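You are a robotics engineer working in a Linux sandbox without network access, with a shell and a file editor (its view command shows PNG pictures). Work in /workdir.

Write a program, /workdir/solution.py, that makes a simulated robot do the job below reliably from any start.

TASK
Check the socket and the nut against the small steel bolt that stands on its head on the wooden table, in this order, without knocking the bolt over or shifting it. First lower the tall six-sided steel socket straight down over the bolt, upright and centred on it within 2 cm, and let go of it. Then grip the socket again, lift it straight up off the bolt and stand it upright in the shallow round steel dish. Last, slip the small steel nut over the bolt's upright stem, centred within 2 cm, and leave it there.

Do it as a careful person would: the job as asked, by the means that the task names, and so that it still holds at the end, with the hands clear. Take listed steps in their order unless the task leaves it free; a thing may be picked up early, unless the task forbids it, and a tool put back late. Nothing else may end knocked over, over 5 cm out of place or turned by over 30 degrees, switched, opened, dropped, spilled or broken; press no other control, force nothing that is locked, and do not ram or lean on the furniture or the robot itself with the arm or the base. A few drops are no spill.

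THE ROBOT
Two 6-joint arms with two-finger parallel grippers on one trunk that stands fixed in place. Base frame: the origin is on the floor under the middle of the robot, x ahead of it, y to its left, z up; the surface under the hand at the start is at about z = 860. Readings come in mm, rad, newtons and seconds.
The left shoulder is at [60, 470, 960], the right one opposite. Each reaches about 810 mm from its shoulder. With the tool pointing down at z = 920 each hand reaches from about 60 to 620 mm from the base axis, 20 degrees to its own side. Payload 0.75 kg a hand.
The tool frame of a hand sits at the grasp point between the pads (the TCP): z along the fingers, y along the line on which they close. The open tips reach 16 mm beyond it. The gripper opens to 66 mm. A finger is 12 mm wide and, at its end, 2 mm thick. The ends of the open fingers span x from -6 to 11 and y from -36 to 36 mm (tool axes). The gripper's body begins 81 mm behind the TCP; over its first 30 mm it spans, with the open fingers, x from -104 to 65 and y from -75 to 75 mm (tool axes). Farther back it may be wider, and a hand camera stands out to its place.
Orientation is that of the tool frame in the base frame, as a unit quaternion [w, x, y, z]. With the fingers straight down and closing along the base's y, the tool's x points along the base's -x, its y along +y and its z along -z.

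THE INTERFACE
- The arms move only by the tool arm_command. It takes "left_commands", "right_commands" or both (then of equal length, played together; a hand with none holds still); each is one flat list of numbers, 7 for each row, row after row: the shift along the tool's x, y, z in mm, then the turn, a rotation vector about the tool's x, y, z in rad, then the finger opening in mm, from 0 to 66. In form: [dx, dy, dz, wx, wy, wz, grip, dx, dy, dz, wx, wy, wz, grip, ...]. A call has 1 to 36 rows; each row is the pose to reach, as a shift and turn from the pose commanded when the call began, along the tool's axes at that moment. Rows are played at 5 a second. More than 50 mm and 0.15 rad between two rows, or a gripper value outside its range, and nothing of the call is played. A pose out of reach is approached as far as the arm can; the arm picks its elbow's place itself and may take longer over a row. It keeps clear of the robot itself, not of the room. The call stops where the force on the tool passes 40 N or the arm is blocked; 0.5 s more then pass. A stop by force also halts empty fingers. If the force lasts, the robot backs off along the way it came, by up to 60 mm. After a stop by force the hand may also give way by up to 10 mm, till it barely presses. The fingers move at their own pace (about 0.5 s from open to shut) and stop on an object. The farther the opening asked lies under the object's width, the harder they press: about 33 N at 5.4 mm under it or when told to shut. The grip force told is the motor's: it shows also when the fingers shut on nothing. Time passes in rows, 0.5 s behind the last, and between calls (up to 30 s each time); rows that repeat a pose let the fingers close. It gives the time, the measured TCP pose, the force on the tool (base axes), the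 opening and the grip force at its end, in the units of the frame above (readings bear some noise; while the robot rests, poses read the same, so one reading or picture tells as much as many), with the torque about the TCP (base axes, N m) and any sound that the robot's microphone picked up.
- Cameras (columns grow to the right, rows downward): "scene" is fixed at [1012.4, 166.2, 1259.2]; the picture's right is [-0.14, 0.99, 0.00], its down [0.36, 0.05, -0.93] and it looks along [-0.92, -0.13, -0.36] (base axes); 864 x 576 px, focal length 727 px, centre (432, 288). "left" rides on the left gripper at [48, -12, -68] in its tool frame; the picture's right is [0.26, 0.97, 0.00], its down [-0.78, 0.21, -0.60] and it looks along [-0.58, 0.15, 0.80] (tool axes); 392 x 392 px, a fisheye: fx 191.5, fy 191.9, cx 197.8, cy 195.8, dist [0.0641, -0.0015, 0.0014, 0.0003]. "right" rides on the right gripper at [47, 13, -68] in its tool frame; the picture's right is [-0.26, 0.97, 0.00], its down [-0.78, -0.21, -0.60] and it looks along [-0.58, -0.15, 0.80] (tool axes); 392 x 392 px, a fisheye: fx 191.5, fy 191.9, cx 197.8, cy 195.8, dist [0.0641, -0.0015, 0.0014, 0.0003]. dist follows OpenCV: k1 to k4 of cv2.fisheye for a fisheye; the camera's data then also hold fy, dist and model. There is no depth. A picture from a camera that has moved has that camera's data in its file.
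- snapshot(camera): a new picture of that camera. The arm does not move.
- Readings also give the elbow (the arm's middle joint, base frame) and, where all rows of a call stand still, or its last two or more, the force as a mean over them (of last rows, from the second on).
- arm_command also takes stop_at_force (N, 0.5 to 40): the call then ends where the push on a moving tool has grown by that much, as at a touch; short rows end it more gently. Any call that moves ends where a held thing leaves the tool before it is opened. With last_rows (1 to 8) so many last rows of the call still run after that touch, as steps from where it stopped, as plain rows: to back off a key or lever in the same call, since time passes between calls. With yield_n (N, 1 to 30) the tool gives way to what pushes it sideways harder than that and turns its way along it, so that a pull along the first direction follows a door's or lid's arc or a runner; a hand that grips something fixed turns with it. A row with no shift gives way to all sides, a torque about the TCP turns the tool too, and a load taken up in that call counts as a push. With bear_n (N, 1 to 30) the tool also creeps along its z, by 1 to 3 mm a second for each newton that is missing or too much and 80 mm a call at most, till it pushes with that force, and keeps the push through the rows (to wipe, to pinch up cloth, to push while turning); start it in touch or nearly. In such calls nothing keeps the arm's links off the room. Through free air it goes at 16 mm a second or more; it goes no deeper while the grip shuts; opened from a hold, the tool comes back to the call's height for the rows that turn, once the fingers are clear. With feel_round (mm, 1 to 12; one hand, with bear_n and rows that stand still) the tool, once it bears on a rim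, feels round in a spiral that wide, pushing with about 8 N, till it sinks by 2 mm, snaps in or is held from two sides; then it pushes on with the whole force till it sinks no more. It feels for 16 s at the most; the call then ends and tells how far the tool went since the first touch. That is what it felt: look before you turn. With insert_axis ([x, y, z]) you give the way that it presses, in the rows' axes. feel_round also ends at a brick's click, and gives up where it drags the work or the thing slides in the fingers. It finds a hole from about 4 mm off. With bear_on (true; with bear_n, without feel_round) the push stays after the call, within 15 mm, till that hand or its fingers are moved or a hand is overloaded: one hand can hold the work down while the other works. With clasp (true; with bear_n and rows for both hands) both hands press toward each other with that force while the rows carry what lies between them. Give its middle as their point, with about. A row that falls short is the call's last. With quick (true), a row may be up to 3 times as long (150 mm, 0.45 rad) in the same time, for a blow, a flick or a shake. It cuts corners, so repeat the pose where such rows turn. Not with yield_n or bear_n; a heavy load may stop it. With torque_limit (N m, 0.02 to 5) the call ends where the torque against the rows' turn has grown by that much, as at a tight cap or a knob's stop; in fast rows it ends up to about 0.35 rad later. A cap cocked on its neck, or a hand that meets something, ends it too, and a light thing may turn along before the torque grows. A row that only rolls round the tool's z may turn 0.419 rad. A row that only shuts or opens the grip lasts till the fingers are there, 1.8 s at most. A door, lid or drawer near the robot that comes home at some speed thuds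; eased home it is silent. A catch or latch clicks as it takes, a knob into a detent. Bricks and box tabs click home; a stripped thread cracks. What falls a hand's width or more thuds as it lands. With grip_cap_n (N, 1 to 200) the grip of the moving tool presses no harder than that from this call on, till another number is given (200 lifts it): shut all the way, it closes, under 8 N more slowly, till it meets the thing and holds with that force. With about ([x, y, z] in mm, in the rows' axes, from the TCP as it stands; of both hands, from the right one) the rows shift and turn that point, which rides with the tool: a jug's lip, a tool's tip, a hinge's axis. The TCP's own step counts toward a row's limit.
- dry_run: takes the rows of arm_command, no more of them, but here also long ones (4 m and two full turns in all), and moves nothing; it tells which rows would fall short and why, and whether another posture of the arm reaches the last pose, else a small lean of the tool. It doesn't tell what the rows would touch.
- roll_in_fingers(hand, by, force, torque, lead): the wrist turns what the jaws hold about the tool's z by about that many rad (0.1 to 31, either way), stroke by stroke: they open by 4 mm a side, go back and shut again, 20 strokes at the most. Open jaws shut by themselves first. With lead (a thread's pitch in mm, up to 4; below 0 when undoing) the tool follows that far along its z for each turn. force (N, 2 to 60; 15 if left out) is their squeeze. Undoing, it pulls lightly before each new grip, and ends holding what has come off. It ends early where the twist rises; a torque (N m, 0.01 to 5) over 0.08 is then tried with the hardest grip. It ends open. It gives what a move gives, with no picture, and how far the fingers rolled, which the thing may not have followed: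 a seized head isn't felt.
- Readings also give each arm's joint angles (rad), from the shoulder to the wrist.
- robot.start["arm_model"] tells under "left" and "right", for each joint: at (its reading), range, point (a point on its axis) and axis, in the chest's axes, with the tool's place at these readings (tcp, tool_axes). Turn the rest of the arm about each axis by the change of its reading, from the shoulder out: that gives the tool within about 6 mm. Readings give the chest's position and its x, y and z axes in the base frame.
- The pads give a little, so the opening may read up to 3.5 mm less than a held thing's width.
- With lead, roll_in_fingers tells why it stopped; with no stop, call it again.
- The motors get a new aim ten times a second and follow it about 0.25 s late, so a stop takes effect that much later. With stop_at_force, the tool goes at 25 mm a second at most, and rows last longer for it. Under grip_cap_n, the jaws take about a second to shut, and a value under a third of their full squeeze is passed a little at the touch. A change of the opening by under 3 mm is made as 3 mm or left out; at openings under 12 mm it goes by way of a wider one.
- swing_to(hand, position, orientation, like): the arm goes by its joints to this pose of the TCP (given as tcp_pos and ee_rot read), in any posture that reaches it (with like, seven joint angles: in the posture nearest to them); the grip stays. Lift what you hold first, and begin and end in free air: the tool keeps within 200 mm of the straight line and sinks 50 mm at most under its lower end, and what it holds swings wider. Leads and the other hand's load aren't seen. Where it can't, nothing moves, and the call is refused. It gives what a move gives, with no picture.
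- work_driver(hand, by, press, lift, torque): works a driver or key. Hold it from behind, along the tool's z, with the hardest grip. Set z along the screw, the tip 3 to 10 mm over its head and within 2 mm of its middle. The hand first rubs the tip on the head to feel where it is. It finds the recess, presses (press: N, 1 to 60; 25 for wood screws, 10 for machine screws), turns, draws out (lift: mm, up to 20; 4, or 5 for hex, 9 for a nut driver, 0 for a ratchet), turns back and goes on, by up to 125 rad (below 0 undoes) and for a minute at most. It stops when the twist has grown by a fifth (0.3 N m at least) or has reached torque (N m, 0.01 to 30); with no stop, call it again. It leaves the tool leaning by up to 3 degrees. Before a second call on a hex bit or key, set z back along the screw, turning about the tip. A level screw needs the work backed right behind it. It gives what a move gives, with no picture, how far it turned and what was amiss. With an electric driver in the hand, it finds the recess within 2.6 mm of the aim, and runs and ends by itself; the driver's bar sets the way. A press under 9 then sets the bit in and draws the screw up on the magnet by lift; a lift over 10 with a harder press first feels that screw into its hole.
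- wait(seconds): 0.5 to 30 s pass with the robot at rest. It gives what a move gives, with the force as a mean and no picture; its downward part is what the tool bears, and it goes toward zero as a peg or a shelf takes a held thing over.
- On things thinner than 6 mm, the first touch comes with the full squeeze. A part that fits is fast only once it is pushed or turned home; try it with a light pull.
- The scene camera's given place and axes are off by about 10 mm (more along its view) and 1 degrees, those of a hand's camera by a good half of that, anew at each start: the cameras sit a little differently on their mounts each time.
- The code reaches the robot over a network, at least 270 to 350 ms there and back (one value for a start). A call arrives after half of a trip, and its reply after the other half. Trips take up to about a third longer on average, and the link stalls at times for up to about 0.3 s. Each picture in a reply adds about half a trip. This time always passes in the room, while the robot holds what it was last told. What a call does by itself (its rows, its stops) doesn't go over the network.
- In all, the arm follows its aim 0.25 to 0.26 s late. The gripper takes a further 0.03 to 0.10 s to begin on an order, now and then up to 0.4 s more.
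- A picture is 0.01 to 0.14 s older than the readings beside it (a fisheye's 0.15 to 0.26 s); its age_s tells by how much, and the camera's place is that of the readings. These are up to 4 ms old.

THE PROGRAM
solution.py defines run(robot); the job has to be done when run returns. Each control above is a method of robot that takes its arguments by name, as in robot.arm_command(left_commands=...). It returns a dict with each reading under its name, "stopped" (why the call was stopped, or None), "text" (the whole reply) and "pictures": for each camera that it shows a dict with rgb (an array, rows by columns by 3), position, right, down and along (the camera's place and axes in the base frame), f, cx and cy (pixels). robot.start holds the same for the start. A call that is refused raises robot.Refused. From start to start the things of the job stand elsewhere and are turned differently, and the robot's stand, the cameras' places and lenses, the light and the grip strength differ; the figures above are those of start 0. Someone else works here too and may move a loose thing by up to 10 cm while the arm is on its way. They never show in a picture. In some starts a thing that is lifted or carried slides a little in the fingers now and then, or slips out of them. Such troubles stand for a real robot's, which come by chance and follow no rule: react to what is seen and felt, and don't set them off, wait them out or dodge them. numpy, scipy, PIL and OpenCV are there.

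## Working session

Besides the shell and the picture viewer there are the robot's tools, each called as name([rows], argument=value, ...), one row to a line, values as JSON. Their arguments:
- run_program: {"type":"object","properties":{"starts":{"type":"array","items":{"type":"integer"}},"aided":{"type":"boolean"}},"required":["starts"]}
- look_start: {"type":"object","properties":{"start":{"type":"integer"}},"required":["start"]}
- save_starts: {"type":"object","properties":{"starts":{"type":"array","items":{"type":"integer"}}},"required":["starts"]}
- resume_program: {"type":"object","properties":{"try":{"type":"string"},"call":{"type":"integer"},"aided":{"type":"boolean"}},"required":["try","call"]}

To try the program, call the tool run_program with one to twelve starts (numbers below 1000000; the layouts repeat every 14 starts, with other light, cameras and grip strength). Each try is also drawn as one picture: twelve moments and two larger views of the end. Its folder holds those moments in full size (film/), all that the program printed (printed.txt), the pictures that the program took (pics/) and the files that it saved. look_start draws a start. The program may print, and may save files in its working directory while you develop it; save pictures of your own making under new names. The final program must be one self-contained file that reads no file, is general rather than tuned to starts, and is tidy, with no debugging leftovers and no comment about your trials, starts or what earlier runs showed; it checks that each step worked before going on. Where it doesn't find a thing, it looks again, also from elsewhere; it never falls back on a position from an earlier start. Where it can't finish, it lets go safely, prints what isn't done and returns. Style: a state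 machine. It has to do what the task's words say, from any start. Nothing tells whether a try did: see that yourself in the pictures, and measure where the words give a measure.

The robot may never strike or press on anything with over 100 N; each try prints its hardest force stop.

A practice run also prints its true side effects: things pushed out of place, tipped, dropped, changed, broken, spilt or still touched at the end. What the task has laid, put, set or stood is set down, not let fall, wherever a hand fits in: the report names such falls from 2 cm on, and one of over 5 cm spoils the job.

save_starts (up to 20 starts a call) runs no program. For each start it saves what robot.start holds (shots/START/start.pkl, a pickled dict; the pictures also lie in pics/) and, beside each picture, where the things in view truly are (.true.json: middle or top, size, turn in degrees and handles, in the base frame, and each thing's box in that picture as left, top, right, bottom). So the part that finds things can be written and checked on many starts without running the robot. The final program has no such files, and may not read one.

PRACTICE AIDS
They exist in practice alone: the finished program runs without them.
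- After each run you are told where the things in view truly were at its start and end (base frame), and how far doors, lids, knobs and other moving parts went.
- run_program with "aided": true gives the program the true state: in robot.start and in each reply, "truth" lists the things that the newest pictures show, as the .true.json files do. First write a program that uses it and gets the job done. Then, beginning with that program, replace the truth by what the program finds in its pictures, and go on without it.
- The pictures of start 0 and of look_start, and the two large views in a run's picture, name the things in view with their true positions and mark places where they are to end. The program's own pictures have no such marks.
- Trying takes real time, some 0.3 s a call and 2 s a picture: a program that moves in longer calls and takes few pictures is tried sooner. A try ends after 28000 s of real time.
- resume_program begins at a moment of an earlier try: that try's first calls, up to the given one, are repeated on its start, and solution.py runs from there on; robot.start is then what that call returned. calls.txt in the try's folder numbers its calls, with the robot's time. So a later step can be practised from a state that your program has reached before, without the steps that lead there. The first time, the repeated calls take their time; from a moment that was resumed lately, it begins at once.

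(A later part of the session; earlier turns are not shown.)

View /workdir/pics/a.png

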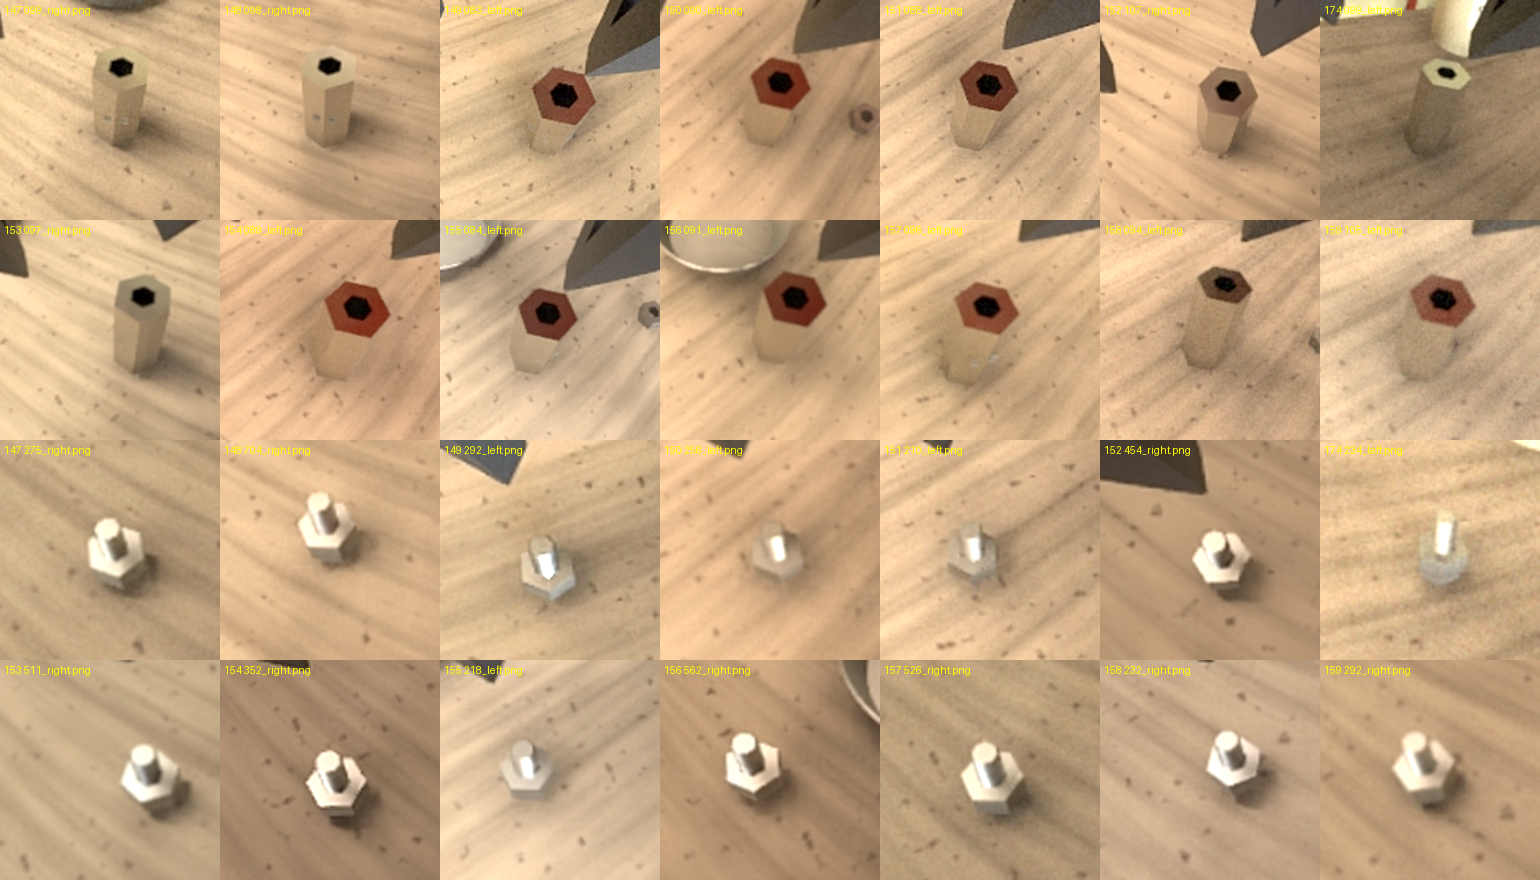

